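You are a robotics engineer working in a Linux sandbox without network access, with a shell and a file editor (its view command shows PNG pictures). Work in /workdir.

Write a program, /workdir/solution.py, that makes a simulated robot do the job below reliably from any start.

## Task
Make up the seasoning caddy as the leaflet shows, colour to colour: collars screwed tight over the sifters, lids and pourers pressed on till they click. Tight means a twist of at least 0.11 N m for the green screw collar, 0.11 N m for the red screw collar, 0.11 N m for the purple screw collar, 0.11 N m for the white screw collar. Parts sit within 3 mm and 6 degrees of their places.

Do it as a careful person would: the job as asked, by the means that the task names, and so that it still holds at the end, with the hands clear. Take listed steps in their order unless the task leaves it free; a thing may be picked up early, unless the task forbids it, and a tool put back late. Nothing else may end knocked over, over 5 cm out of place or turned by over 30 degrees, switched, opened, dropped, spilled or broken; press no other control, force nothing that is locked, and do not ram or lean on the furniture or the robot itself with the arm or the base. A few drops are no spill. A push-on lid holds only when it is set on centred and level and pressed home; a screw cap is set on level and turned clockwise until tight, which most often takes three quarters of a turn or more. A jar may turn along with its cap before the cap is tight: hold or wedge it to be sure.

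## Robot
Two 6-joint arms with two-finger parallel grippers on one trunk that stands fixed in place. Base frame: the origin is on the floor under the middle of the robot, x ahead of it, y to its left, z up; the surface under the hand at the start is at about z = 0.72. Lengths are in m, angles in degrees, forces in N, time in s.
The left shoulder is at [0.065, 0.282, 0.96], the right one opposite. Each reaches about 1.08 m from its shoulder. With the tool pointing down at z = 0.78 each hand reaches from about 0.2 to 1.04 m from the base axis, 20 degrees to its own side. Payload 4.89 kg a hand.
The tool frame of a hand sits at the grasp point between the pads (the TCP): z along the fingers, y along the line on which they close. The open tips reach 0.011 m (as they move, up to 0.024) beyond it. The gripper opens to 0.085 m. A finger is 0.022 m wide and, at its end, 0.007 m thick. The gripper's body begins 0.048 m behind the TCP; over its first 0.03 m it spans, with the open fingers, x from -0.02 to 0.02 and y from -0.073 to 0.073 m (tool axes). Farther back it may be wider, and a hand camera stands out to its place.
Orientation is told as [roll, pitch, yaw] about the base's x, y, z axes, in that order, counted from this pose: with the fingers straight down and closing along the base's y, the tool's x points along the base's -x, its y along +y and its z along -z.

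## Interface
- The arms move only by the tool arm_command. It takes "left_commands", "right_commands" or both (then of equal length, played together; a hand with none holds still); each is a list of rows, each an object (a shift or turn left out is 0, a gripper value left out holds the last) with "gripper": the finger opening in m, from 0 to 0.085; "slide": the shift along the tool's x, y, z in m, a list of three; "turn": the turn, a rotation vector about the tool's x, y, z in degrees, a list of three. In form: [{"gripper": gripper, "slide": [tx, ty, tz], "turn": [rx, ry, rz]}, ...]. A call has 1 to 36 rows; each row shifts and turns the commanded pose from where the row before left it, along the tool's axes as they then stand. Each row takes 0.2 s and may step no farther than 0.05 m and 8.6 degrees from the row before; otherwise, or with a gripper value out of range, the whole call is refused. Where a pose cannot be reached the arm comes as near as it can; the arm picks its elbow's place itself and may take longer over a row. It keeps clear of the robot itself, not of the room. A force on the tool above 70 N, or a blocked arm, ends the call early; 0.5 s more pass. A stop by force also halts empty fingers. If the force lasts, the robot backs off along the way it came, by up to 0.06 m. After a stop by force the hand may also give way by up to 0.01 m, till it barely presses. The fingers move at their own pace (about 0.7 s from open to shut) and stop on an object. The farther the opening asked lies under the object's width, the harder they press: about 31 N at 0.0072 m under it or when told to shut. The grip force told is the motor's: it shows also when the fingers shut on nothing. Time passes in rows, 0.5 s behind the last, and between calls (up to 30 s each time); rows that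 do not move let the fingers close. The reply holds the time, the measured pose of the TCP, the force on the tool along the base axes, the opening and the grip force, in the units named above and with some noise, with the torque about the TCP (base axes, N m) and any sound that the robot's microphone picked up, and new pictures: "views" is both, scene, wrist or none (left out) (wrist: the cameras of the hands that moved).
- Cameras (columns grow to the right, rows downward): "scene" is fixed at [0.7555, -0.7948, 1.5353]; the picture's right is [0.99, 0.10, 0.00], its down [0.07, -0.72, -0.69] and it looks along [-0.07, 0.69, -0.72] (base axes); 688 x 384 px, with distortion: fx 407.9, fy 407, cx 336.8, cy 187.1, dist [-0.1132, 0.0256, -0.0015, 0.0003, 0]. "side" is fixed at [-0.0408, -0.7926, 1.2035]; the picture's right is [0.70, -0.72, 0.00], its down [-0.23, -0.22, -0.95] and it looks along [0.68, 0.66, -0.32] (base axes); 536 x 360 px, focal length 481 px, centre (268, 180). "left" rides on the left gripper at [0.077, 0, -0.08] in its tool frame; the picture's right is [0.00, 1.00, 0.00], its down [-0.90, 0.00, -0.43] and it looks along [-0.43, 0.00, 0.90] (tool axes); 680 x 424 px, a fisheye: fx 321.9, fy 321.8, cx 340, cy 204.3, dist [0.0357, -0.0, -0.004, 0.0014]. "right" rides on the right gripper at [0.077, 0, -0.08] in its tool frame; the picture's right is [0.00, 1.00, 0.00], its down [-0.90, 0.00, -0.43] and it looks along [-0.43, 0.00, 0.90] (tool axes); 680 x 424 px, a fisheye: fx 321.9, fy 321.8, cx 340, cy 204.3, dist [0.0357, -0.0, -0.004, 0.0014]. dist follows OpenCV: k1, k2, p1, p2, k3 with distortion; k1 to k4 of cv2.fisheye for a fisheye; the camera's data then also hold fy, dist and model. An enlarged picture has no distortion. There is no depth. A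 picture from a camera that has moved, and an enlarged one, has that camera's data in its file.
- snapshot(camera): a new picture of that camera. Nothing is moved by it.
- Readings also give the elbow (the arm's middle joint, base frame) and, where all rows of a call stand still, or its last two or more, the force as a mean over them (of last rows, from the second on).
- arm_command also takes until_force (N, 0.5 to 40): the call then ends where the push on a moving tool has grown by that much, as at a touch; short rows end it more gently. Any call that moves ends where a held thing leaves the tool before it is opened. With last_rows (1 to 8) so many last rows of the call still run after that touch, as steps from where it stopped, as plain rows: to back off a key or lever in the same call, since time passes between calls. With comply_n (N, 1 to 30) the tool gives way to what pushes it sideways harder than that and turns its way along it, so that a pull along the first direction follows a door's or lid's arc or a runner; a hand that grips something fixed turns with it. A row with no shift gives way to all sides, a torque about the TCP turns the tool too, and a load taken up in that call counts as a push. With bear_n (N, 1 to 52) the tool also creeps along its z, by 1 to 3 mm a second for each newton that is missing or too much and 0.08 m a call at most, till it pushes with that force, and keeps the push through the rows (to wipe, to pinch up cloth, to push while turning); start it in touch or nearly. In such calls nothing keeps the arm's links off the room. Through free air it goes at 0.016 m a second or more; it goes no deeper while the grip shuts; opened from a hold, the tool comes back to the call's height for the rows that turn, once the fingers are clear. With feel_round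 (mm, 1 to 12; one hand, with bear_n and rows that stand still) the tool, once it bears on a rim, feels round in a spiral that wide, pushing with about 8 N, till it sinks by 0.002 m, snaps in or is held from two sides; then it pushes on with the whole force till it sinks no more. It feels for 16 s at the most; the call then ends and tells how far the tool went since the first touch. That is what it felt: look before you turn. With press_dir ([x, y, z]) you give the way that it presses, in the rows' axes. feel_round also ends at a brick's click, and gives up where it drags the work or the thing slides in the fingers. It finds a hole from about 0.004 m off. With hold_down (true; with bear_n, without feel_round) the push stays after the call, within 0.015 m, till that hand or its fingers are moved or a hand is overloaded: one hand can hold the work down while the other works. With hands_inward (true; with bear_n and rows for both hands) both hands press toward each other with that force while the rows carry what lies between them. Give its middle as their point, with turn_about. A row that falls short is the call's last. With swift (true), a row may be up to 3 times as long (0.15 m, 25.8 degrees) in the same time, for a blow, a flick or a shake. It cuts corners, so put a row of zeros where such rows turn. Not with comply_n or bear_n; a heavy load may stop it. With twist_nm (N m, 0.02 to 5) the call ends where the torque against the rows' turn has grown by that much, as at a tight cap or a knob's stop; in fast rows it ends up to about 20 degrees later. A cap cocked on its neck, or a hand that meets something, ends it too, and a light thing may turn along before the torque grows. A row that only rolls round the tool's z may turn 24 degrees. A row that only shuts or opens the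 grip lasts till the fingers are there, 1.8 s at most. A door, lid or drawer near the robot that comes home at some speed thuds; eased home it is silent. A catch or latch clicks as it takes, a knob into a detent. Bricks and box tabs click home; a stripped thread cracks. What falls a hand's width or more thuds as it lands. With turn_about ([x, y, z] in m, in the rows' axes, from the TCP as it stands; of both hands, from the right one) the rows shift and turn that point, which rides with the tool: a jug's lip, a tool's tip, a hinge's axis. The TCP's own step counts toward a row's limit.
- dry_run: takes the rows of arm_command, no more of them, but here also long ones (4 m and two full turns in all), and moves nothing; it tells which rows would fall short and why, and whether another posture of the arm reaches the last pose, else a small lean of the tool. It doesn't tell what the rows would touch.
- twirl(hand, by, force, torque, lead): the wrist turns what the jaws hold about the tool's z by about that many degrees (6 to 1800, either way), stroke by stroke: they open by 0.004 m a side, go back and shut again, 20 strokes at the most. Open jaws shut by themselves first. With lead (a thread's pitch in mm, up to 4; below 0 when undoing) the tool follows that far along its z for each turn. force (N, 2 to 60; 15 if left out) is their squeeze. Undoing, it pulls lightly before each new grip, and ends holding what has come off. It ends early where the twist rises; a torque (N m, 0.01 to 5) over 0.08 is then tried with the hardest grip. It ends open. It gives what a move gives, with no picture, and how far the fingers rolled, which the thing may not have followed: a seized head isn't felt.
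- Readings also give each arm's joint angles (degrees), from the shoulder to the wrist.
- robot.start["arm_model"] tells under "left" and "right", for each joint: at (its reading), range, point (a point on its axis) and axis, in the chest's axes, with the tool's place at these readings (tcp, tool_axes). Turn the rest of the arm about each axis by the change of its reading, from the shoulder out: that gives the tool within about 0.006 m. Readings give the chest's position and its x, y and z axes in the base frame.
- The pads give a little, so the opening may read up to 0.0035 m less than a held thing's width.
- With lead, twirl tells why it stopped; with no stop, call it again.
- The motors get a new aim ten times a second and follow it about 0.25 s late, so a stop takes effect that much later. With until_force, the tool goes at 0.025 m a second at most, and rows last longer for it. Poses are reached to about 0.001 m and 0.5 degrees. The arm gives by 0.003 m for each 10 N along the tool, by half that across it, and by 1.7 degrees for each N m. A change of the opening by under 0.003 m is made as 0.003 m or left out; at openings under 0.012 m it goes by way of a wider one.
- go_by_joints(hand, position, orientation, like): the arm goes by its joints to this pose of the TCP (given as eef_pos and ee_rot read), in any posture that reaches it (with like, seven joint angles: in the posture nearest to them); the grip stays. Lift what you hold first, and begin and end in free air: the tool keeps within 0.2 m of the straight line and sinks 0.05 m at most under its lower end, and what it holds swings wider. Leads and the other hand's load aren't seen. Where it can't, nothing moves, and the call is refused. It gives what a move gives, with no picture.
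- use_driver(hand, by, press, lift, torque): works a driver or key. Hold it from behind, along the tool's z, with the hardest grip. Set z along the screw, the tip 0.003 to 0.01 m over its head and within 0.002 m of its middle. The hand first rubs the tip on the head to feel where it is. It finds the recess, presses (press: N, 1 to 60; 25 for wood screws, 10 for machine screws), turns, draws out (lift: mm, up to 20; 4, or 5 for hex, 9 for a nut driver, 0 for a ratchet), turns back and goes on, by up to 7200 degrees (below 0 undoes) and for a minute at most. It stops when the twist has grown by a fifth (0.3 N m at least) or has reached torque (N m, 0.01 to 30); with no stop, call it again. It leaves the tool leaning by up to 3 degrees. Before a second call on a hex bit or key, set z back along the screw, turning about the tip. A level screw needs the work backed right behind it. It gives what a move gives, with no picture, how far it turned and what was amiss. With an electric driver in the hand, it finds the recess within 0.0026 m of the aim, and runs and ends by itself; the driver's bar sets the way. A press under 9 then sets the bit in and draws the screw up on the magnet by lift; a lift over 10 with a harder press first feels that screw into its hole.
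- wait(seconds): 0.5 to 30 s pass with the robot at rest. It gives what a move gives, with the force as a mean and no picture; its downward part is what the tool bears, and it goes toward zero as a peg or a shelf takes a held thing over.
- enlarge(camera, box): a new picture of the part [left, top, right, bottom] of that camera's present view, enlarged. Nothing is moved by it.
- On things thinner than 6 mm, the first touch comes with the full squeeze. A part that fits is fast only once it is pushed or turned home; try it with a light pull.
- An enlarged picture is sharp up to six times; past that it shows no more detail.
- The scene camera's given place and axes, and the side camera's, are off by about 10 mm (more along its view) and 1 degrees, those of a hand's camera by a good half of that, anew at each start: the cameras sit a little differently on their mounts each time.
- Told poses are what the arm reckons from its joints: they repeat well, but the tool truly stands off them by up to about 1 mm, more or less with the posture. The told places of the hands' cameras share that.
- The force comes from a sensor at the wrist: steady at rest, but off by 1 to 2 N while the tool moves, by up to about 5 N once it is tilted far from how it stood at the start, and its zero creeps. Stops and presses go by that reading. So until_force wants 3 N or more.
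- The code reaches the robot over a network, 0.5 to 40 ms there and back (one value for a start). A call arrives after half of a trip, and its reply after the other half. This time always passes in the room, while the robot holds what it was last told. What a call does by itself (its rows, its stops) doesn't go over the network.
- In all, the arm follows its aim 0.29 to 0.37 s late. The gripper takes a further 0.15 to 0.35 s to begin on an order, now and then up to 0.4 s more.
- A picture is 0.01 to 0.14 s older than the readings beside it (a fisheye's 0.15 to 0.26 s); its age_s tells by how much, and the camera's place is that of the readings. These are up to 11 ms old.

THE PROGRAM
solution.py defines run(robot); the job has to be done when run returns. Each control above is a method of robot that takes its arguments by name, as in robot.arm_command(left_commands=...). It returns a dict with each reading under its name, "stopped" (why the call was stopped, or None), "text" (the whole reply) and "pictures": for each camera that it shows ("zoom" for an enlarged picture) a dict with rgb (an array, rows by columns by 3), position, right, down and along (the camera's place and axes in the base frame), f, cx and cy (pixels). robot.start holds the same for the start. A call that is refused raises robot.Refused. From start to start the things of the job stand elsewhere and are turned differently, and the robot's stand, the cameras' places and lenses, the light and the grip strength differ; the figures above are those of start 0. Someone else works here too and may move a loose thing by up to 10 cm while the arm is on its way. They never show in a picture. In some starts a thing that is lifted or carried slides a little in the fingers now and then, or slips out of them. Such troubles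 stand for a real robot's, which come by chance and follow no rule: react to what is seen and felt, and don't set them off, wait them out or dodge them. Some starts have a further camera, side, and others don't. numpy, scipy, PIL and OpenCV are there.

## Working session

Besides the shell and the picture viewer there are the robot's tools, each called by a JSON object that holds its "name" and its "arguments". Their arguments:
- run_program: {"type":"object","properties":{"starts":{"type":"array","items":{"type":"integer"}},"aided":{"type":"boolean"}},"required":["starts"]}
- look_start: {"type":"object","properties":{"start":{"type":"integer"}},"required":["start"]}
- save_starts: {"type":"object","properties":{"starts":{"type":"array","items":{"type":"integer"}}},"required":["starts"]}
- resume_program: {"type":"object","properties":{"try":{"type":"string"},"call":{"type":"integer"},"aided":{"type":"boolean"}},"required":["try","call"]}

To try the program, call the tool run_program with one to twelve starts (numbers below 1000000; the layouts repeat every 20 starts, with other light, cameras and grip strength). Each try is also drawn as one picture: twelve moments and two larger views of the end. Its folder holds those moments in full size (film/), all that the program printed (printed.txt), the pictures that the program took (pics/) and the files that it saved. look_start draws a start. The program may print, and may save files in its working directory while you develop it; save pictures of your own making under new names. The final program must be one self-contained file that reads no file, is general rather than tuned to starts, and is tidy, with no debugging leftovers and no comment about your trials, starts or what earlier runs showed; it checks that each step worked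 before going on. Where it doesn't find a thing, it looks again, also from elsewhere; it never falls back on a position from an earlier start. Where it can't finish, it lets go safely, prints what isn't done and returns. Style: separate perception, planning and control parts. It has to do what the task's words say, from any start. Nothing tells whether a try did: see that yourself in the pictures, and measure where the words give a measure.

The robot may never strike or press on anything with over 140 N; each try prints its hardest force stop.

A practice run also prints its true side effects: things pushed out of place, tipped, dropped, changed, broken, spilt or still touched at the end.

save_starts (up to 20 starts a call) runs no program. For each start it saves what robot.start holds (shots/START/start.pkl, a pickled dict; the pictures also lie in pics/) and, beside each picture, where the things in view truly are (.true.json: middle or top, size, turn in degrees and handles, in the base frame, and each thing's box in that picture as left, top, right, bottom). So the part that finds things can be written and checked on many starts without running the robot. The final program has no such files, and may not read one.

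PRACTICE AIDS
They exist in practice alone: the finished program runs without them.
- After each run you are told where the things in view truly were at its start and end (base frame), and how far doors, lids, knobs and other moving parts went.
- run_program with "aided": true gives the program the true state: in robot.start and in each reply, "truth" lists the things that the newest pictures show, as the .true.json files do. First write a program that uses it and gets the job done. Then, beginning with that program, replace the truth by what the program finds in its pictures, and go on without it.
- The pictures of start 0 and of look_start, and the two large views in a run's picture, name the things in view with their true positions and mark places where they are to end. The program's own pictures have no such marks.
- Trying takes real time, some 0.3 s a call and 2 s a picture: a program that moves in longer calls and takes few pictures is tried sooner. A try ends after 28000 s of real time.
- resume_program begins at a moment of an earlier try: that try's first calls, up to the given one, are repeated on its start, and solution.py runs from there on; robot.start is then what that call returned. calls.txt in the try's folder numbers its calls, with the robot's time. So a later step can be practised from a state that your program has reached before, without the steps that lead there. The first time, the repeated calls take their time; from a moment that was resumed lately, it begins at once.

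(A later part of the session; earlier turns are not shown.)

{"name": "run_program", "arguments": {"starts": [32,33,34,35,36,37,38,39,40,41,42,43]}}

```text
start 32: the program ran to its end; ended at 1553 s after 993 calls; force stops 0; side effects: none; picture: runs/025_start32/film.png
truly, at the start (base frame, m): oak caddy middle [0.615, -0.15, 0.739], turned -90.0 degrees; oregano jar middle [0.761, -0.306, 0.763], turned 135.0 degrees; steel sifter middle [0.755, -0.032, 0.725], turned -167.0 degrees; chilli jar middle [0.369, -0.308, 0.763], turned 57.0 degrees; steel sifter middle [0.634, 0.129, 0.725], turned 65.0 degrees; garlic jar middle [0.721, -0.439, 0.763], turned 141.0 degrees; steel sifter middle [0.519, 0.187, 0.725], turned -42.0 degrees; parmesan jar middle [0.483, -0.452, 0.763], turned -106.0 degrees; steel sifter middle [0.818, 0.111, 0.725], turned 16.0 degrees; oil cruet middle [0.822, -0.447, 0.783], turned -179.0 degrees; vinegar cruet middle [0.646, -0.343, 0.783], turned 45.0 degrees; green screw collar middle [0.741, 0.135, 0.731], turned -119.0 degrees; green shaker lid middle [0.642, 0.207, 0.725], turned -44.0 degrees; red screw collar middle [0.388, 0.115, 0.731], turned -101.0 degrees; red shaker lid middle [0.533, 0.078, 0.725], turned 90.0 degrees; purple screw collar middle [0.341, -0.02, 0.731], turned 58.0 degrees
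truly, at the end (base frame, m): oak caddy middle [0.615, -0.15, 0.739], turned -90.0 degrees; oregano jar middle [0.574, -0.067, 0.773], turned 88.0 degrees; steel sifter middle [0.657, -0.068, 0.813], turned -122.0 degrees; chilli jar middle [0.574, -0.231, 0.773], turned -1.0 degrees; steel sifter middle [0.655, -0.232, 0.813], turned 33.0 degrees; garlic jar middle [0.657, -0.068, 0.773], turned 89.0 degrees; steel sifter middle [0.573, -0.232, 0.813], turned -87.0 degrees; parmesan jar middle [0.656, -0.232, 0.773], turned -92.0 degrees; steel sifter middle [0.574, -0.067, 0.813], turned 39.0 degrees; oil cruet middle [0.573, -0.15, 0.793], turned 180.0 degrees; vinegar cruet middle [0.656, -0.151, 0.793], turned 89.0 degrees; green screw collar middle [0.574, -0.067, 0.817], turned 158.0 degrees; green shaker lid middle [0.574, -0.067, 0.827], turned -51.0 degrees; red screw collar middle [0.574, -0.231, 0.817], turned 134.0 degrees; red shaker lid middle [0.574, -0.231, 0.827], turned 60.0 degrees; purple screw collar middle [0.657, -0.068, 0.817], turned -36.0 degrees
Trying again: the left arm was stopped: stopped in row 10 (left hand): the held thing left the tool; the commanded pose is now the measured one.
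Trying again: the right arm was stopped: stopped in row 27 (right hand): the held thing left the tool; the commanded pose is now the measured one.
The caddy is made up.

start 33: the program ran to its end; ended at 1663 s after 1007 calls; force stops 0; side effects: none; picture: runs/025_start33/film.png
truly, at the start (base frame, m): oak caddy middle [0.665, -0.15, 0.739], turned -90.0 degrees; oregano jar middle [0.552, -0.352, 0.763], turned -164.0 degrees; steel sifter middle [0.7, 0.02, 0.725], turned 169.0 degrees; chilli jar middle [0.801, -0.295, 0.763], turned 77.0 degrees; steel sifter middle [0.439, -0.054, 0.725], turned 121.0 degrees; garlic jar middle [0.527, -0.441, 0.763], turned -157.0 degrees; steel sifter middle [0.802, 0.06, 0.725], turned -107.0 degrees; parmesan jar middle [0.526, -0.141, 0.763], turned 60.0 degrees; steel sifter middle [0.894, 0.105, 0.725], turned 28.0 degrees; oil cruet middle [0.941, -0.421, 0.783], turned 71.0 degrees; vinegar cruet middle [0.657, -0.359, 0.783], turned -132.0 degrees; green screw collar middle [0.741, 0.197, 0.731], turned 100.0 degrees; green shaker lid middle [0.827, 0.131, 0.725], turned 15.0 degrees; red screw collar middle [0.54, 0.175, 0.731], turned -64.0 degrees; red shaker lid middle [0.799, -0.013, 0.725], turned -104.0 degrees; purple screw collar middle [0.917, 0.188, 0.731], turned -28.0 degrees
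truly, at the end (base frame, m): oak caddy middle [0.665, -0.15, 0.739], turned -91.0 degrees; oregano jar middle [0.624, -0.068, 0.773], turned 180.0 degrees; steel sifter middle [0.623, -0.232, 0.813], turned -86.0 degrees; chilli jar middle [0.624, -0.232, 0.773], turned 90.0 degrees; steel sifter middle [0.706, -0.233, 0.813], turned 92.0 degrees; garlic jar middle [0.707, -0.069, 0.773], turned 179.0 degrees; steel sifter middle [0.707, -0.068, 0.813], turned -108.0 degrees; parmesan jar middle [0.706, -0.233, 0.773], turned 1.0 degrees; steel sifter middle [0.624, -0.068, 0.813], turned 73.0 degrees; oil cruet middle [0.624, -0.15, 0.793], turned 0.0 degrees; vinegar cruet middle [0.707, -0.151, 0.793], turned -91.0 degrees; green screw collar middle [0.624, -0.068, 0.817], turned 3.0 degrees; green shaker lid middle [0.624, -0.068, 0.827], turned -15.0 degrees; red screw collar middle [0.624, -0.232, 0.817], turned -163.0 degrees; red shaker lid middle [0.624, -0.232, 0.827], turned -88.0 degrees; purple screw collar middle [0.707, -0.069, 0.817], turned -123.0 degrees
The caddy is made up.

start 34: the program ran to its end; ended at 1432 s after 906 calls; force stops 0; side effects: none; picture: runs/025_start34/film.png
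truly, at the start (base frame, m): oak caddy middle [0.486, -0.199, 0.739], turned -174.0 degrees; oregano jar middle [0.664, -0.356, 0.763], turned -37.0 degrees; steel sifter middle [0.387, -0.034, 0.725], turned 34.0 degrees; chilli jar middle [0.734, -0.491, 0.763], turned 156.0 degrees; steel sifter middle [0.781, 0.109, 0.725], turned -154.0 degrees; garlic jar middle [0.558, -0.42, 0.763], turned -6.0 degrees; steel sifter middle [0.667, 0.181, 0.725], turned 79.0 degrees; parmesan jar middle [0.336, -0.355, 0.763], turned -33.0 degrees; steel sifter middle [0.387, 0.127, 0.725], turned -9.0 degrees; oil cruet middle [0.641, -0.47, 0.783], turned 90.0 degrees; vinegar cruet middle [0.394, -0.491, 0.783], turned -159.0 degrees; green screw collar middle [0.645, 0.104, 0.731], turned 70.0 degrees; green shaker lid middle [0.6, 0.191, 0.725], turned -167.0 degrees; red screw collar middle [0.563, 0.094, 0.731], turned 55.0 degrees; red shaker lid middle [0.834, 0.18, 0.725], turned 59.0 degrees; purple screw collar middle [0.52, 0.173, 0.731], turned 165.0 degrees
truly, at the end (base frame, m): oak caddy middle [0.486, -0.199, 0.739], turned -175.0 degrees; oregano jar middle [0.563, -0.15, 0.773], turned 95.0 degrees; steel sifter middle [0.409, -0.247, 0.813], turned 8.0 degrees; chilli jar middle [0.399, -0.166, 0.773], turned -85.0 degrees; steel sifter middle [0.399, -0.166, 0.813], turned -72.0 degrees; garlic jar middle [0.571, -0.232, 0.773], turned 4.0 degrees; steel sifter middle [0.562, -0.15, 0.813], turned 55.0 degrees; parmesan jar middle [0.408, -0.247, 0.773], turned -86.0 degrees; steel sifter middle [0.571, -0.232, 0.813], turned -50.0 degrees; oil cruet middle [0.482, -0.158, 0.793], turned -175.0 degrees; vinegar cruet middle [0.49, -0.24, 0.793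], turned -174.0 degrees; green screw collar middle [0.563, -0.15, 0.817], turned -16.0 degrees; green shaker lid middle [0.563, -0.15, 0.827], turned 170.0 degrees; red screw collar middle [0.399, -0.166, 0.817], turned -19.0 degrees; red shaker lid middle [0.399, -0.166, 0.827], turned 5.0 degrees; purple screw collar middle [0.571, -0.232, 0.817], turned 77.0 degrees
Trying again: the brown pourer did not go into its place.
The caddy is made up.

start 35: the program ran to its end; ended at 1440 s after 898 calls; force stops 0; side effects: none; picture: runs/025_start35/film.png
truly, at the start (base frame, m): oak caddy middle [0.615, -0.25, 0.739], turned -90.0 degrees; oregano jar middle [0.455, -0.375, 0.763], turned -39.0 degrees; steel sifter middle [0.47, -0.094, 0.725], turned -156.0 degrees; chilli jar middle [0.435, -0.503, 0.763], turned -72.0 degrees; steel sifter middle [0.632, -0.065, 0.725], turned 69.0 degrees; garlic jar middle [0.754, -0.568, 0.763], turned 155.0 degrees; steel sifter middle [0.694, 0.044, 0.725], turned 82.0 degrees; parmesan jar middle [0.532, -0.505, 0.763], turned -17.0 degrees; steel sifter middle [0.77, -0.066, 0.725], turned 69.0 degrees; oil cruet middle [0.685, -0.48, 0.783], turned 128.0 degrees; vinegar cruet middle [0.761, -0.388, 0.783], turned -168.0 degrees; green screw collar middle [0.552, -0.053, 0.731], turned -106.0 degrees; green shaker lid middle [0.465, 0.033, 0.725], turned -126.0 degrees; red screw collar middle [0.572, 0.017, 0.731], turned -97.0 degrees; red shaker lid middle [0.704, -0.035, 0.725], turned 77.0 degrees; purple screw collar middle [0.953, 0.024, 0.731], turned 44.0 degrees
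truly, at the end (base frame, m): oak caddy middle [0.635, -0.227, 0.739], turned -90.0 degrees; oregano jar middle [0.595, -0.145, 0.773], turned -90.0 degrees; steel sifter middle [0.677, -0.145, 0.813], turned -172.0 degrees; chilli jar middle [0.592, -0.308, 0.773], turned -90.0 degrees; steel sifter middle [0.675, -0.31, 0.813], turned -8.0 degrees; garlic jar middle [0.677, -0.145, 0.773], turned 178.0 degrees; steel sifter middle [0.593, -0.309, 0.813], turned 68.0 degrees; parmesan jar middle [0.675, -0.309, 0.773], turned -2.0 degrees; steel sifter middle [0.595, -0.145, 0.813], turned 85.0 degrees; oil cruet middle [0.595, -0.227, 0.793], turned 89.0 degrees; vinegar cruet middle [0.677, -0.229, 0.793], turned -90.0 degrees; green screw collar middle [0.595, -0.145, 0.817], turned 146.0 degrees; green shaker lid middle [0.595, -0.145, 0.827], turned -140.0 degrees; red screw collar middle [0.592, -0.308, 0.817], turned 171.0 degrees; red shaker lid middle [0.592, -0.308, 0.827], turned 46.0 degrees; purple screw collar middle [0.677, -0.145, 0.817], turned -175.0 degrees
The caddy is made up.

start 36: the program ran to its end; ended at 1444 s after 899 calls; force stops 0; side effects: none; picture: runs/025_start36/film.png
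truly, at the start (base frame, m): oak caddy middle [0.515, -0.15, 0.739], turned -90.0 degrees; oregano jar middle [0.28, -0.332, 0.763], turned -98.0 degrees; steel sifter middle [0.665, -0.174, 0.725], turned -30.0 degrees; chilli jar middle [0.432, -0.397, 0.763], turned -46.0 degrees; steel sifter middle [0.512, 0.114, 0.725], turned 105.0 degrees; garlic jar middle [0.676, -0.268, 0.763], turned -8.0 degrees; steel sifter middle [0.535, 0.21, 0.725], turned 13.0 degrees; parmesan jar middle [0.32, -0.132, 0.763], turned -87.0 degrees; steel sifter middle [0.658, 0.2, 0.725], turned -18.0 degrees; oil cruet middle [0.531, -0.405, 0.783], turned 175.0 degrees; vinegar cruet middle [0.65, -0.423, 0.783], turned -105.0 degrees; green screw collar middle [0.347, 0.117, 0.731], turned 67.0 degrees; green shaker lid middle [0.449, 0.064, 0.725], turned 98.0 degrees; red screw collar middle [0.622, 0.123, 0.731], turned 144.0 degrees; red shaker lid middle [0.545, 0.05, 0.725], turned -97.0 degrees; purple screw collar middle [0.681, -0.035, 0.731], turned 179.0 degrees
truly, at the end (base frame, m): oak caddy middle [0.515, -0.15, 0.739], turned -91.0 degrees; oregano jar middle [0.474, -0.068, 0.773], turned -91.0 degrees; steel sifter middle [0.557, -0.069, 0.813], turned -3.0 degrees; chilli jar middle [0.474, -0.231, 0.773], turned -90.0 degrees; steel sifter middle [0.555, -0.232, 0.813], turned 72.0 degrees; garlic jar middle [0.557, -0.068, 0.773], turned 0.0 degrees; steel sifter middle [0.474, -0.232, 0.813], turned -16.0 degrees; parmesan jar middle [0.556, -0.232, 0.773], turned -92.0 degrees; steel sifter middle [0.475, -0.068, 0.813], turned -18.0 degrees; oil cruet middle [0.474, -0.15, 0.793], turned 179.0 degrees; vinegar cruet middle [0.557, -0.152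, 0.793], turned -1.0 degrees; green screw collar middle [0.474, -0.068, 0.817], turned -17.0 degrees; green shaker lid middle [0.474, -0.068, 0.827], turned 97.0 degrees; red screw collar middle [0.474, -0.231, 0.817], turned 127.0 degrees; red shaker lid middle [0.474, -0.231, 0.828], turned -112.0 degrees; purple screw collar middle [0.557, -0.068, 0.817], turned 174.0 degrees
Trying again: the yellow pourer did not go into its place.
The caddy is made up.

start 37: the program ran to its end; ended at 1455 s after 903 calls; force stops 0; side effects: none; picture: runs/025_start37/film.png
truly, at the start (base frame, m): oak caddy middle [0.515, -0.15, 0.739], turned -90.0 degrees; oregano jar middle [0.525, -0.343, 0.763], turned -3.0 degrees; steel sifter middle [0.807, 0.131, 0.725], turned -138.0 degrees; chilli jar middle [0.374, -0.493, 0.763], turned 5.0 degrees; steel sifter middle [0.604, 0.056, 0.725], turned 96.0 degrees; garlic jar middle [0.658, -0.471, 0.763], turned 176.0 degrees; steel sifter middle [0.884, 0.144, 0.725], turned 129.0 degrees; parmesan jar middle [0.286, -0.241, 0.763], turned 167.0 degrees; steel sifter middle [0.668, 0.206, 0.725], turned -20.0 degrees; oil cruet middle [0.537, -0.474, 0.783], turned 27.0 degrees; vinegar cruet middle [0.38, -0.399, 0.783], turned 31.0 degrees; green screw collar middle [0.482, 0.11, 0.731], turned 13.0 degrees; green shaker lid middle [0.488, 0.198, 0.725], turned -72.0 degrees; red screw collar middle [0.415, 0.217, 0.731], turned 64.0 degrees; red shaker lid middle [0.666, -0.137, 0.725], turned -76.0 degrees; purple screw collar middle [0.646, -0.334, 0.731], turned 89.0 degrees
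truly, at the end (base frame, m): oak caddy middle [0.515, -0.15, 0.739], turned -90.0 degrees; oregano jar middle [0.474, -0.068, 0.773], turned -2.0 degrees; steel sifter middle [0.556, -0.068, 0.813], turned -123.0 degrees; chilli jar middle [0.474, -0.232, 0.773], turned -91.0 degrees; steel sifter middle [0.555, -0.232, 0.813], turned 65.0 degrees; garlic jar middle [0.556, -0.068, 0.773], turned 180.0 degrees; steel sifter middle [0.474, -0.068, 0.813], turned 53.0 degrees; parmesan jar middle [0.556, -0.232, 0.773], turned 88.0 degrees; steel sifter middle [0.473, -0.232, 0.813], turned -36.0 degrees; oil cruet middle [0.474, -0.15, 0.793], turned -1.0 degrees; vinegar cruet middle [0.555, -0.15, 0.793], turned 90.0 degrees; green screw collar middle [0.474, -0.068, 0.817], turned -9.0 degrees; green shaker lid middle [0.474, -0.068, 0.828], turned -88.0 degrees; red screw collar middle [0.474, -0.232, 0.817], turned -31.0 degrees; red shaker lid middle [0.474, -0.232, 0.827], turned -76.0 degrees; purple screw collar middle [0.556, -0.068, 0.817], turned 101.0 degrees
Trying again: the white jar is not where it was.
Trying again: the yellow pourer did not go into its place.
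The caddy is made up.

start 38: the program ran to its end; ended at 1606 s after 988 calls; force stops 0; side effects: none; picture: runs/025_start38/film.png
truly, at the start (base frame, m): oak caddy middle [0.565, -0.15, 0.739], turned -90.0 degrees; oregano jar middle [0.706, -0.252, 0.763], turned -131.0 degrees; steel sifter middle [0.411, 0.072, 0.725], turned 176.0 degrees; chilli jar middle [0.499, -0.467, 0.763], turned -74.0 degrees; steel sifter middle [0.651, 0.053, 0.725], turned 150.0 degrees; garlic jar middle [0.552, -0.36, 0.763], turned 124.0 degrees; steel sifter middle [0.762, 0.158, 0.725], turned 77.0 degrees; parmesan jar middle [0.386, -0.316, 0.763], turned -54.0 degrees; steel sifter middle [0.619, 0.121, 0.725], turned -133.0 degrees; oil cruet middle [0.664, -0.417, 0.783], turned -92.0 degrees; vinegar cruet middle [0.755, -0.457, 0.783], turned -102.0 degrees; green screw collar middle [0.583, 0.195, 0.731], turned -85.0 degrees; green shaker lid middle [0.482, 0.131, 0.725], turned 51.0 degrees; red screw collar middle [0.554, 0.039, 0.731], turned 65.0 degrees; red shaker lid middle [0.663, 0.213, 0.725], turned -144.0 degrees; purple screw collar middle [0.725, 0.084, 0.731], turned -7.0 degrees
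truly, at the end (base frame, m): oak caddy middle [0.565, -0.15, 0.739], turned -90.0 degrees; oregano jar middle [0.524, -0.067, 0.773], turned 180.0 degrees; steel sifter middle [0.606, -0.068, 0.813], turned 145.0 degrees; chilli jar middle [0.524, -0.232, 0.773], turned -90.0 degrees; steel sifter middle [0.524, -0.232, 0.813], turned 120.0 degrees; garlic jar middle [0.606, -0.068, 0.773], turned 88.0 degrees; steel sifter middle [0.524, -0.068, 0.813], turned 33.0 degrees; parmesan jar middle [0.606, -0.231, 0.773], turned -90.0 degrees; steel sifter middle [0.606, -0.231, 0.813], turned -163.0 degrees; oil cruet middle [0.524, -0.15, 0.793], turned -90.0 degrees; vinegar cruet middle [0.606, -0.151, 0.793], turned 0.0 degrees; green screw collar middle [0.524, -0.067, 0.817], turned -169.0 degrees; green shaker lid middle [0.524, -0.067, 0.827], turned 35.0 degrees; red screw collar middle [0.524, -0.232, 0.817], turned 34.0 degrees; red shaker lid middle [0.524, -0.232, 0.828], turned -175.0 degrees; purple screw collar middle [0.606, -0.068, 0.817], turned -75.0 degrees
Trying again: the brown pourer is not where it was.
Trying again: the brown pourer is not where it was.
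Trying again: the brown pourer is not where it was.
Trying again: no room to put the yellow pourer down.
Trying again: the yellow pourer did not go into its place.
Trying again: the yellow pourer did not go into its place.
The caddy is made up.

start 39: the program ran to its end; ended at 392 s after 231 calls; force stops 0; side effects: none; picture: runs/025_start39/film.png
truly, at the start (base frame, m): oak caddy middle [0.565, -0.15, 0.739], turned -90.0 degrees; oregano jar middle [0.502, -0.329, 0.763], turned -114.0 degrees; steel sifter middle [0.425, -0.102, 0.725], turned 64.0 degrees; chilli jar middle [0.58, -0.386, 0.763], turned 83.0 degrees; steel sifter middle [0.568, 0.045, 0.725], turned -29.0 degrees; garlic jar middle [0.7, -0.387, 0.763], turned 90.0 degrees; steel sifter middle [0.405, -0.03, 0.725], turned -45.0 degrees; parmesan jar middle [0.387, -0.381, 0.763], turned -39.0 degrees; steel sifter middle [0.561, 0.118, 0.725], turned -155.0 degrees; oil cruet middle [0.372, -0.298, 0.783], turned -177.0 degrees; vinegar cruet middle [0.808, -0.438, 0.783], turned -95.0 degrees; green screw collar middle [0.87, 0.151, 0.731], turned 84.0 degrees; green shaker lid middle [0.72, -0.089, 0.725], turned -124.0 degrees; red screw collar middle [0.482, 0.202, 0.731], turned 78.0 degrees; red shaker lid middle [0.501, 0.044, 0.725], turned -3.0 degrees; purple screw collar middle [0.721, 0.169, 0.731], turned -22.0 degrees
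truly, at the end (base frame, m): oak caddy middle [0.565, -0.15, 0.739], turned -90.0 degrees; oregano jar middle [0.502, -0.329, 0.763], turned -114.0 degrees; steel sifter middle [0.425, -0.102, 0.725], turned 64.0 degrees; chilli jar middle [0.58, -0.386, 0.763], turned 83.0 degrees; steel sifter middle [0.568, 0.045, 0.725], turned -29.0 degrees; garlic jar middle [0.7, -0.387, 0.763], turned 90.0 degrees; steel sifter middle [0.405, -0.03, 0.725], turned -45.0 degrees; parmesan jar middle [0.313, -0.46, 0.744], turned -148.0 degrees; steel sifter middle [0.561, 0.118, 0.725], turned -155.0 degrees; oil cruet middle [0.372, -0.298, 0.783], turned -177.0 degrees; vinegar cruet middle [0.808, -0.438, 0.783], turned -95.0 degrees; green screw collar middle [0.87, 0.151, 0.731], turned 84.0 degrees; green shaker lid middle [0.72, -0.089, 0.725], turned -124.0 degrees; red screw collar middle [0.482, 0.202, 0.731], turned 78.0 degrees; red shaker lid middle [0.501, 0.044, 0.725], turned -3.0 degrees; purple screw collar middle [0.721, 0.169, 0.731], turned -22.0 degrees
Trying again: the right arm was stopped: stopped in row 6 (right hand): the held thing left the tool; the commanded pose is now the measured one.
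Giving up: no jar for the white place is to be seen.
Not done: jar (white), jar (purple), jar (red), jar (green), sifter (white), sifter (purple), sifter (red), sifter (green), collar (white), collar (purple), collar (red), collar (green), lid (white), lid (purple), lid (red), lid (green), cruet (brown), cruet (yellow), pourer (brown), pourer (yellow).

start 40: the program ran to its end; ended at 1609 s after 990 calls; force stops 0; side effects: none; picture: runs/025_start40/film.png
truly, at the start (base frame, m): oak caddy middle [0.615, -0.1, 0.739], turned -90.0 degrees; oregano jar middle [0.474, -0.22, 0.763], turned 74.0 degrees; steel sifter middle [0.673, 0.2, 0.725], turned -31.0 degrees; chilli jar middle [0.753, -0.336, 0.763], turned -19.0 degrees; steel sifter middle [0.442, -0.01, 0.725], turned -55.0 degrees; garlic jar middle [0.773, -0.208, 0.763], turned -98.0 degrees; steel sifter middle [0.853, 0.235, 0.725], turned 13.0 degrees; parmesan jar middle [0.769, -0.082, 0.763], turned -13.0 degrees; steel sifter middle [0.7, 0.275, 0.725], turned -127.0 degrees; oil cruet middle [0.651, -0.412, 0.783], turned 180.0 degrees; vinegar cruet middle [0.879, -0.442, 0.783], turned -153.0 degrees; green screw collar middle [0.686, 0.127, 0.731], turned 156.0 degrees; green shaker lid middle [0.481, 0.203, 0.725], turned -156.0 degrees; red screw collar middle [0.512, 0.094, 0.731], turned 78.0 degrees; red shaker lid middle [0.863, 0.153, 0.725], turned 10.0 degrees; purple screw collar middle [0.597, 0.083, 0.731], turned 55.0 degrees
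truly, at the end (base frame, m): oak caddy middle [0.615, -0.1, 0.739], turned -90.0 degrees; oregano jar middle [0.574, -0.017, 0.773], turned 89.0 degrees; steel sifter middle [0.658, -0.018, 0.813], turned -48.0 degrees; chilli jar middle [0.574, -0.182, 0.773], turned 0.0 degrees; steel sifter middle [0.656, -0.182, 0.813], turned -88.0 degrees; garlic jar middle [0.657, -0.018, 0.773], turned -91.0 degrees; steel sifter middle [0.574, -0.018, 0.813], turned -4.0 degrees; parmesan jar middle [0.656, -0.182, 0.773], turned -2.0 degrees; steel sifter middle [0.573, -0.181, 0.813], turned -159.0 degrees; oil cruet middle [0.574, -0.099, 0.793], turned 179.0 degrees; vinegar cruet middle [0.657, -0.1, 0.793], turned -90.0 degrees; green screw collar middle [0.574, -0.017, 0.817], turned 103.0 degrees; green shaker lid middle [0.574, -0.017, 0.827], turned -172.0 degrees; red screw collar middle [0.574, -0.182, 0.817], turned -1.0 degrees; red shaker lid middle [0.574, -0.182, 0.827], turned -110.0 degrees; purple screw collar middle [0.657, -0.018, 0.817], turned 78.0 degrees
The caddy is made up.

start 41: the program ran to its end; ended at 1617 s after 1041 calls; force stops 0; side effects: none; picture: runs/025_start41/film.png
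truly, at the start (base frame, m): oak caddy middle [0.665, -0.1, 0.739], turned -90.0 degrees; oregano jar middle [0.509, -0.171, 0.763], turned -132.0 degrees; steel sifter middle [0.729, 0.093, 0.725], turned -150.0 degrees; chilli jar middle [0.631, -0.427, 0.763], turned 154.0 degrees; steel sifter middle [0.791, 0.102, 0.725], turned -91.0 degrees; garlic jar middle [0.742, -0.393, 0.763], turned 24.0 degrees; steel sifter middle [0.4, 0.161, 0.725], turned 86.0 degrees; parmesan jar middle [0.487, -0.046, 0.763], turned 34.0 degrees; steel sifter middle [0.803, 0.039, 0.725], turned 78.0 degrees; oil cruet middle [0.438, -0.296, 0.783], turned -63.0 degrees; vinegar cruet middle [0.818, -0.302, 0.783], turned -52.0 degrees; green screw collar middle [0.737, 0.219, 0.731], turned 100.0 degrees; green shaker lid middle [0.639, 0.196, 0.725], turned -162.0 degrees; red screw collar middle [0.544, 0.112, 0.731], turned -89.0 degrees; red shaker lid middle [0.474, 0.042, 0.725], turned -47.0 degrees; purple screw collar middle [0.826, -0.158, 0.731], turned 92.0 degrees
truly, at the end (base frame, m): oak caddy middle [0.665, -0.1, 0.739], turned -90.0 degrees; oregano jar middle [0.625, -0.018, 0.773], turned 179.0 degrees; steel sifter middle [0.706, -0.019, 0.813], turned -165.0 degrees; chilli jar middle [0.623, -0.182, 0.773], turned 179.0 degrees; steel sifter middle [0.624, -0.181, 0.813], turned -114.0 degrees; garlic jar middle [0.706, -0.019, 0.773], turned -2.0 degrees; steel sifter middle [0.624, -0.018, 0.813], turned 56.0 degrees; parmesan jar middle [0.705, -0.181, 0.773], turned 1.0 degrees; steel sifter middle [0.705, -0.182, 0.813], turned 33.0 degrees; oil cruet middle [0.623, -0.1, 0.793], turned -91.0 degrees; vinegar cruet middle [0.707, -0.101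, 0.793], turned -1.0 degrees; green screw collar middle [0.625, -0.018, 0.817], turned 74.0 degrees; green shaker lid middle [0.625, -0.018, 0.828], turned 4.0 degrees; red screw collar middle [0.623, -0.182, 0.817], turned -171.0 degrees; red shaker lid middle [0.623, -0.182, 0.827], turned -62.0 degrees; purple screw collar middle [0.706, -0.019, 0.817], turned 9.0 degrees
Trying again: the sifter is not where it was.
Trying again: the right arm was stopped: stopped in row 5 (right hand): the held thing left the tool; the commanded pose is now the measured one.
Trying again: the right arm was stopped: stopped in row 30 (right hand): the held thing left the tool; the commanded pose is now the measured one.
The caddy is made up.

start 42: the program ran to its end; ended at 1437 s after 892 calls; force stops 0; side effects: none; picture: runs/025_start42/film.png
truly, at the start (base frame, m): oak caddy middle [0.615, -0.2, 0.739], turned -90.0 degrees; oregano jar middle [0.452, -0.121, 0.763], turned 14.0 degrees; steel sifter middle [0.76, -0.218, 0.725], turned 86.0 degrees; chilli jar middle [0.443, -0.213, 0.763], turned -85.0 degrees; steel sifter middle [0.761, -0.088, 0.725], turned 91.0 degrees; garlic jar middle [0.627, -0.436, 0.763], turned 13.0 degrees; steel sifter middle [0.362, 0.083, 0.725], turned -121.0 degrees; parmesan jar middle [0.456, -0.457, 0.763], turned -126.0 degrees; steel sifter middle [0.621, -0.023, 0.725], turned 99.0 degrees; oil cruet middle [0.722, -0.517, 0.783], turned 164.0 degrees; vinegar cruet middle [0.75, -0.399, 0.783], turned -72.0 degrees; green screw collar middle [0.85, 0.087, 0.731], turned -2.0 degrees; green shaker lid middle [0.763, 0.066, 0.725], turned 138.0 degrees; red screw collar middle [0.449, 0.034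, 0.731], turned -100.0 degrees; red shaker lid middle [0.687, 0.14, 0.725], turned 125.0 degrees; purple screw collar middle [0.715, -0.019, 0.731], turned 56.0 degrees
truly, at the end (base frame, m): oak caddy middle [0.613, -0.199, 0.739], turned -93.0 degrees; oregano jar middle [0.576, -0.115, 0.773], turned -3.0 degrees; steel sifter middle [0.576, -0.115, 0.813], turned 157.0 degrees; chilli jar middle [0.568, -0.279, 0.773], turned 178.0 degrees; steel sifter middle [0.568, -0.28, 0.813], turned 60.0 degrees; garlic jar middle [0.658, -0.118, 0.773], turned -2.0 degrees; steel sifter middle [0.651, -0.282, 0.813], turned -167.0 degrees; parmesan jar middle [0.651, -0.282, 0.773], turned -91.0 degrees; steel sifter middle [0.658, -0.119, 0.813], turned -160.0 degrees; oil cruet middle [0.573, -0.197, 0.793], turned 177.0 degrees; vinegar cruet middle [0.654, -0.201, 0.793], turned -2.0 degrees; green screw collar middle [0.576, -0.115, 0.817], turned -100.0 degrees; green shaker lid middle [0.576, -0.115, 0.827], turned 135.0 degrees; red screw collar middle [0.568, -0.279, 0.817], turned 162.0 degrees; red shaker lid middle [0.568, -0.279, 0.827], turned 92.0 degrees; purple screw collar middle [0.658, -0.118, 0.817], turned 53.0 degrees
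The caddy is made up.

start 43: the program ran to its end; ended at 1498 s after 954 calls; force stops 0; side effects: none; picture: runs/025_start43/film.png
truly, at the start (base frame, m): oak caddy middle [0.615, -0.1, 0.739], turned -90.0 degrees; oregano jar middle [0.391, -0.239, 0.763], turned -134.0 degrees; steel sifter middle [0.454, -0.115, 0.725], turned -76.0 degrees; chilli jar middle [0.658, -0.285, 0.763], turned 29.0 degrees; steel sifter middle [0.333, 0.099, 0.725], turned 69.0 degrees; garlic jar middle [0.519, -0.28, 0.763], turned -143.0 degrees; steel sifter middle [0.722, 0.18, 0.725], turned 97.0 degrees; parmesan jar middle [0.551, -0.431, 0.763], turned 78.0 degrees; steel sifter middle [0.81, 0.179, 0.725], turned 96.0 degrees; oil cruet middle [0.688, -0.431, 0.783], turned 134.0 degrees; vinegar cruet middle [0.738, -0.32, 0.783], turned -71.0 degrees; green screw collar middle [0.402, 0.211, 0.731], turned 35.0 degrees; green shaker lid middle [0.584, 0.16, 0.725], turned -155.0 degrees; red screw collar middle [0.502, 0.261, 0.731], turned 90.0 degrees; red shaker lid middle [0.744, 0.102, 0.725], turned 29.0 degrees; purple screw collar middle [0.775, 0.026, 0.731], turned 162.0 degrees
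truly, at the end (base frame, m): oak caddy middle [0.615, -0.1, 0.739], turned -90.0 degrees; oregano jar middle [0.574, -0.018, 0.773], turned 179.0 degrees; steel sifter middle [0.656, -0.182, 0.813], turned -108.0 degrees; chilli jar middle [0.574, -0.182, 0.773], turned 0.0 degrees; steel sifter middle [0.656, -0.019, 0.813], turned 39.0 degrees; garlic jar middle [0.656, -0.02, 0.773], turned 180.0 degrees; steel sifter middle [0.574, -0.018, 0.813], turned 97.0 degrees; parmesan jar middle [0.656, -0.182, 0.773], turned 90.0 degrees; steel sifter middle [0.574, -0.183, 0.813], turned 49.0 degrees; oil cruet middle [0.574, -0.1, 0.793], turned 89.0 degrees; vinegar cruet middle [0.657, -0.101, 0.793], turned 0.0 degrees; green screw collar middle [0.574, -0.018, 0.817], turned -48.0 degrees; green shaker lid middle [0.574, -0.018, 0.827], turned -156.0 degrees; red screw collar middle [0.574, -0.182, 0.817], turned -3.0 degrees; red shaker lid middle [0.574, -0.182, 0.827], turned 28.0 degrees; purple screw collar middle [0.656, -0.02, 0.817], turned 84.0 degrees
Trying again: the green jar is not where it was.
The caddy is made up.
```

```bash
cd /workdir; sed -n '/work_on jar white/,$p' runs/025_start39/trace.txt | cut -c1-260 | head -30; for s in 34 36 37 38; do echo == $s; grep -n -B9 -A6 "recover the .* pourer did not" runs/025_start$s/trace.txt | cut -c1-230; done
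```

```text
# 143.4 work_on jar white
# 143.4 take right white jar ([385.9, -381.2, 781.5], -39, 'lean', 0)
 pic 28 table white jar [386.7, -381.5, 720.0] d [0.8, -0.2] -0.2 q 0.93
 pic 29 table white jar [387.5, -381.7, 720.0] d [0.7, -0.2] -0.2 q 0.61
 pic 30 hand white jar [0.9, 0.3, 61.0] d [0.7, 0.3, -0.5] [0.1, 0.0, -0.0] q 0.92 w 0.048
    163.2 arm_command {} [386.7, -381.5, 922.0] F [-0.2, -0.2, 0.1] T [0.03, -0.03, -0.01] w 0.0391 ['stopped in row 6 (right hand): the held thing left the tool']
# 163.2 recover the right arm was stopped: stopped in row 6 (right hand): the held thing left the tool; the commanded pose is now the measured one jar white
# 164.7 look_round [386.3, -381.0, 904.0]
  loose 20 ['white lid(l) 0.308 -0.470 0.84', 'yellow cruet 0.372 -0.298 1.25', 'green jar 0.502 -0.328 1.37', 'brown pourer(l) 0.650 0.041 0.97', 'brown cruet 0.808 -0.438 1.00', 'yellow pourer(l) 0.661 -0.491 1.14', 'white lid 0.727 0.007 1.19', 'green colla
# 176.8 work_on jar white
# 176.8 survey_again (0.03, 0.08)
  loose 20 ['white collar(l) 0.312 -0.463 0.89', 'brown pourer(l) 0.649 0.041 1.01', 'yellow pourer(l) 0.661 -0.491 1.10', 'brown cruet 0.808 -0.438 1.12', 'green collar 0.870 0.151 1.21', 'green jar 0.501 -0.328 1.23', 'purple jar 0.700 -0.387 1.26', 'yellow 
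# 250.7 survey_again (-0.04, -0.07)
  loose 20 ['white collar(l) 0.309 -0.467 0.78', 'brown pourer(l) 0.650 0.041 0.99', 'yellow pourer(l) 0.661 -0.491 1.03', 'brown cruet 0.808 -0.438 1.06', 'green collar 0.870 0.152 1.23', 'red jar 0.580 -0.385 1.25', 'yellow cruet 0.372 -0.298 1.29', 'white c
# 357.1 withdraw
== 34
264-# 1293.8 take right brown pourer ([389.1, 51.5, 747.9], 55, 'lean', 0)
265- pic 188 table brown pourer [388.0, 51.6, 720.0] d [-1.0, 0.1] 0.0 q 0.77
266- pic 189 table brown pourer [388.1, 51.9, 720.0] d [0.1, 0.3] 0.0 q 0.79
267- pic 190 hand brown pourer [0.3, 0.2, 27.7] d [0.1, 0.2, 0.0] [0.0, 0.0, 0.0] q 0.88 w 0.028
268- pic 191 caddy [485.4, -197.9] d [-0.0, 0.1] -0.0 q 0.98
269- pic 192 hand brown pourer [0.3, 0.2, 27.7] d [0.0, -0.0, 0.0] [0.0, 0.0, 0.0] q 0.84 w 0.028
270- pic 193 top brown cruet [488.9, -238.6, 730.0] d [-0.1, -0.2] 0.0 q 0.83
271- pic 194 hand brown pourer [0.3, 0.2, 27.7] d [0.0, 0.0, 0.0] [0.0, 0.0, 0.0] q 0.88 w 0.028
272-    1324.4 arm_command {'until_force': 4} [489.7, -238.7, 882.1] F [-0.5, 0.5, 0.2] T [-0.06, 0.02, 0.0] w 0.028 ['stopped in row 5 (right hand): UF']
273:# 1324.4 recover the brown pourer did not go into its place pourer brown
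274-# 1324.4 work_on pourer brown
275- pic 195 caddy [485.3, -198.2] d [-0.1, -0.2] -0.0 q 0.97
276- pic 196 hand brown pourer [0.3, 0.2, 27.7] d [-0.0, -0.0, 0.0] [0.0, 0.0, 0.0] q 0.83 w 0.028
277- pic 197 top brown cruet [488.7, -238.7, 730.0] d [-0.1, 0.2] 0.0 q 0.81
278- pic 198 hand brown pourer [0.3, 0.2, 27.7] d [-0.0, 0.0, 0.0] [0.0, 0.0, 0.0] q 0.88 w 0.028
279-    1334.6 arm_command {'until_force': 4} [488.9, -239.1, 871.2] F [-0.4, 0.5, 0.6] T [-0.02, -0.05, 0.01] w 0.028 ['stopped in row 10 (right hand): UF']
== 36
292-# 1395.9 take right yellow pourer ([339.0, 11.9, 747.9], 56, 'lean', 0)
293- pic 201 table yellow pourer [338.7, 12.3, 720.0] d [-0.2, 0.4] 0.0 q 0.91
294- pic 202 table yellow pourer [338.8, 12.4, 720.0] d [0.0, 0.1] 0.0 q 0.81
295- pic 203 hand yellow pourer [-0.7, 0.1, 26.7] d [0.0, 0.1, 0.0] [0.0, 0.0, 0.0] q 0.84 w 0.0284
296- pic 204 caddy [515.7, -150.4] d [0.3, -0.1] -0.0 q 0.88
297- pic 205 hand yellow pourer [-0.7, 0.1, 26.7] d [0.0, -0.0, 0.0] [0.0, 0.0, 0.0] q 0.84 w 0.0284
298- pic 206 top yellow cruet [473.7, -149.5, 730.0] d [-0.1, 0.1] 0.0 q 0.84
299- pic 207 hand yellow pourer [-0.7, 0.1, 26.7] d [-0.0, 0.0, 0.0] [0.0, 0.0, 0.0] q 0.91 w 0.0284
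300-    1423.0 arm_command {'until_force': 4} [473.3, -150.0, 880.9] F [0.9, -0.9, -0.7] T [0.08, 0.15, -0.01] w 0.0284 ['stopped in row 6 (right hand): UF']
301:# 1423.0 recover the yellow pourer did not go into its place pourer yellow
302-# 1423.0 work_on pourer yellow
303- pic 208 caddy [515.7, -150.5] d [0.0, -0.1] -0.0 q 0.88
304- pic 209 hand yellow pourer [-0.7, 0.1, 26.7] d [-0.0, -0.0, 0.0] [0.0, 0.0, 0.0] q 0.83 w 0.0284
305- pic 210 top yellow cruet [473.7, -149.4, 730.0] d [0.0, 0.2] 0.0 q 0.84
306- pic 211 hand yellow pourer [-0.7, 0.2, 26.7] d [0.0, 0.0, 0.0] [0.0, 0.0, 0.0] q 0.91 w 0.0284
307-    1432.4 arm_command {'until_force': 4} [473.4, -149.9, 870.3] F [-0.2, -0.3, 0.0] T [0.04, 0.05, 0.0] w 0.0284 ['stopped in row 10 (right hand): UF']
== 37
285-# 1391.5 take right yellow pourer ([403.7, 84.1, 747.9], 51, 'lean', 0)
286- pic 199 table yellow pourer [403.5, 84.0, 720.0] d [-0.3, -0.1] 0.0 q 0.86
287- pic 200 table yellow pourer [404.0, 84.1, 720.0] d [0.6, 0.1] 0.0 q 0.89
288- pic 201 hand yellow pourer [1.4, -0.1, 27.4] d [0.2, -0.1, 0.0] [0.0, 0.0, 0.0] q 0.92 w 0.0281
289- pic 202 caddy [514.1, -149.8] d [0.1, -0.1] 0.0 q 0.86
290- pic 203 hand yellow pourer [1.4, -0.0, 27.4] d [0.0, 0.0, 0.0] [0.0, 0.0, 0.0] q 0.87 w 0.0281
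291- pic 204 top yellow cruet [473.2, -150.0, 730.0] d [-0.2, -0.2] 0.0 q 0.83
292- pic 205 hand yellow pourer [1.4, -0.1, 27.4] d [-0.0, -0.0, 0.0] [0.0, 0.0, 0.0] q 0.9 w 0.0281
293-    1421.4 arm_command {'until_force': 4} [473.8, -149.0, 881.2] F [-0.6, 0.7, -1.3] T [-0.15, -0.08, -0.01] w 0.0281 ['stopped in row 5 (right hand): UF']
294:# 1421.4 recover the yellow pourer did not go into its place pourer yellow
295-# 1421.4 work_on pourer yellow
296- pic 206 caddy [514.0, -149.8] d [-0.1, 0.0] 0.0 q 0.84
297- pic 207 hand yellow pourer [1.4, -0.0, 27.4] d [0.0, 0.0, 0.0] [0.0, 0.0, 0.0] q 0.89 w 0.0281
298- pic 208 top yellow cruet [473.0, -149.9, 730.0] d [-0.0, 0.1] 0.0 q 0.81
299- pic 209 hand yellow pourer [1.4, -0.1, 27.4] d [-0.0, -0.0, 0.0] [0.0, 0.0, 0.0] q 0.89 w 0.0281
300-    1431.2 arm_command {'until_force': 4} [474.2, -149.6, 870.7] F [-0.5, 0.5, 0.2] T [-0.08, -0.04, -0.01] w 0.0281 ['stopped in row 12 (right hand): UF']
== 38
312-# 1523.5 take right yellow pourer ([409.4, 71.3, 747.9], 53, 'lean', 0)
313- pic 216 table yellow pourer [411.0, 71.0, 720.0] d [1.6, -0.2] 0.0 q 0.89
314- pic 217 table yellow pourer [411.0, 71.1, 720.0] d [0.0, 0.0] 0.0 q 0.84
315- pic 218 hand yellow pourer [0.5, 0.2, 27.9] d [-0.3, 0.2, 0.0] [0.0, 0.0, 0.0] q 0.89 w 0.0276
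316- pic 219 caddy [565.3, -150.1] d [0.1, -0.1] -0.0 q 0.86
317- pic 220 hand yellow pourer [0.5, 0.2, 27.9] d [-0.0, -0.0, 0.0] [0.0, 0.0, 0.0] q 0.89 w 0.0276
318- pic 221 top yellow cruet [524.5, -149.7, 730.0] d [-0.2, 0.2] 0.0 q 0.88
319- pic 222 hand yellow pourer [0.5, 0.2, 27.9] d [0.0, -0.0, 0.0] [0.0, 0.0, 0.0] q 0.86 w 0.0276
320-    1553.0 arm_command {'until_force': 4} [525.4, -149.0, 881.7] F [-0.4, -0.8, 0.4] T [0.03, 0.0, 0.0] w 0.0276 ['stopped in row 6 (right hand): UF']
321:# 1553.0 recover the yellow pourer did not go into its place pourer yellow
322-# 1553.0 work_on pourer yellow
323- pic 223 caddy [564.9, -149.9] d [-0.5, 0.2] 0.0 q 0.97
324- pic 224 hand yellow pourer [0.5, 0.2, 27.9] d [-0.0, 0.0, 0.0] [0.0, 0.0, 0.0] q 0.89 w 0.0276
325- pic 225 top yellow cruet [524.0, -149.6, 730.0] d [-0.1, -0.0] 0.0 q 0.86
326- pic 226 hand yellow pourer [0.5, 0.2, 27.9] d [-0.0, -0.0, 0.0] [0.0, 0.0, 0.0] q 0.91 w 0.0276
327-    1565.3 arm_command {'until_force': 4} [524.8, -149.3, 881.5] F [0.0, -0.4, 0.0] T [0.05, 0.09, 0.0] w 0.0276 ['stopped in row 6 (right hand): UF']
328:# 1565.3 recover the yellow pourer did not go into its place pourer yellow
329-# 1565.3 work_on pourer yellow
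330- pic 227 caddy [565.4, -150.0] d [0.5, -0.1] -0.0 q 0.87
331- pic 228 hand yellow pourer [0.5, 0.2, 27.9] d [0.0, -0.0, 0.0] [0.0, 0.0, 0.0] q 0.88 w 0.0276
332- pic 229 top yellow cruet [524.5, -150.1, 730.0] d [-0.0, -0.4] 0.0 q 0.83
333- pic 230 hand yellow pourer [0.5, 0.2, 27.9] d [-0.0, 0.0, 0.0] [0.0, 0.0, 0.0] q 0.88 w 0.0276
334-    1581.8 arm_command {'until_force': 4} [525.5, -150.3, 870.8] F [-0.5, -0.3, 0.7] T [0.03, -0.05, 0.01] w 0.0276 ['stopped in row 12 (right hand): UF']
```

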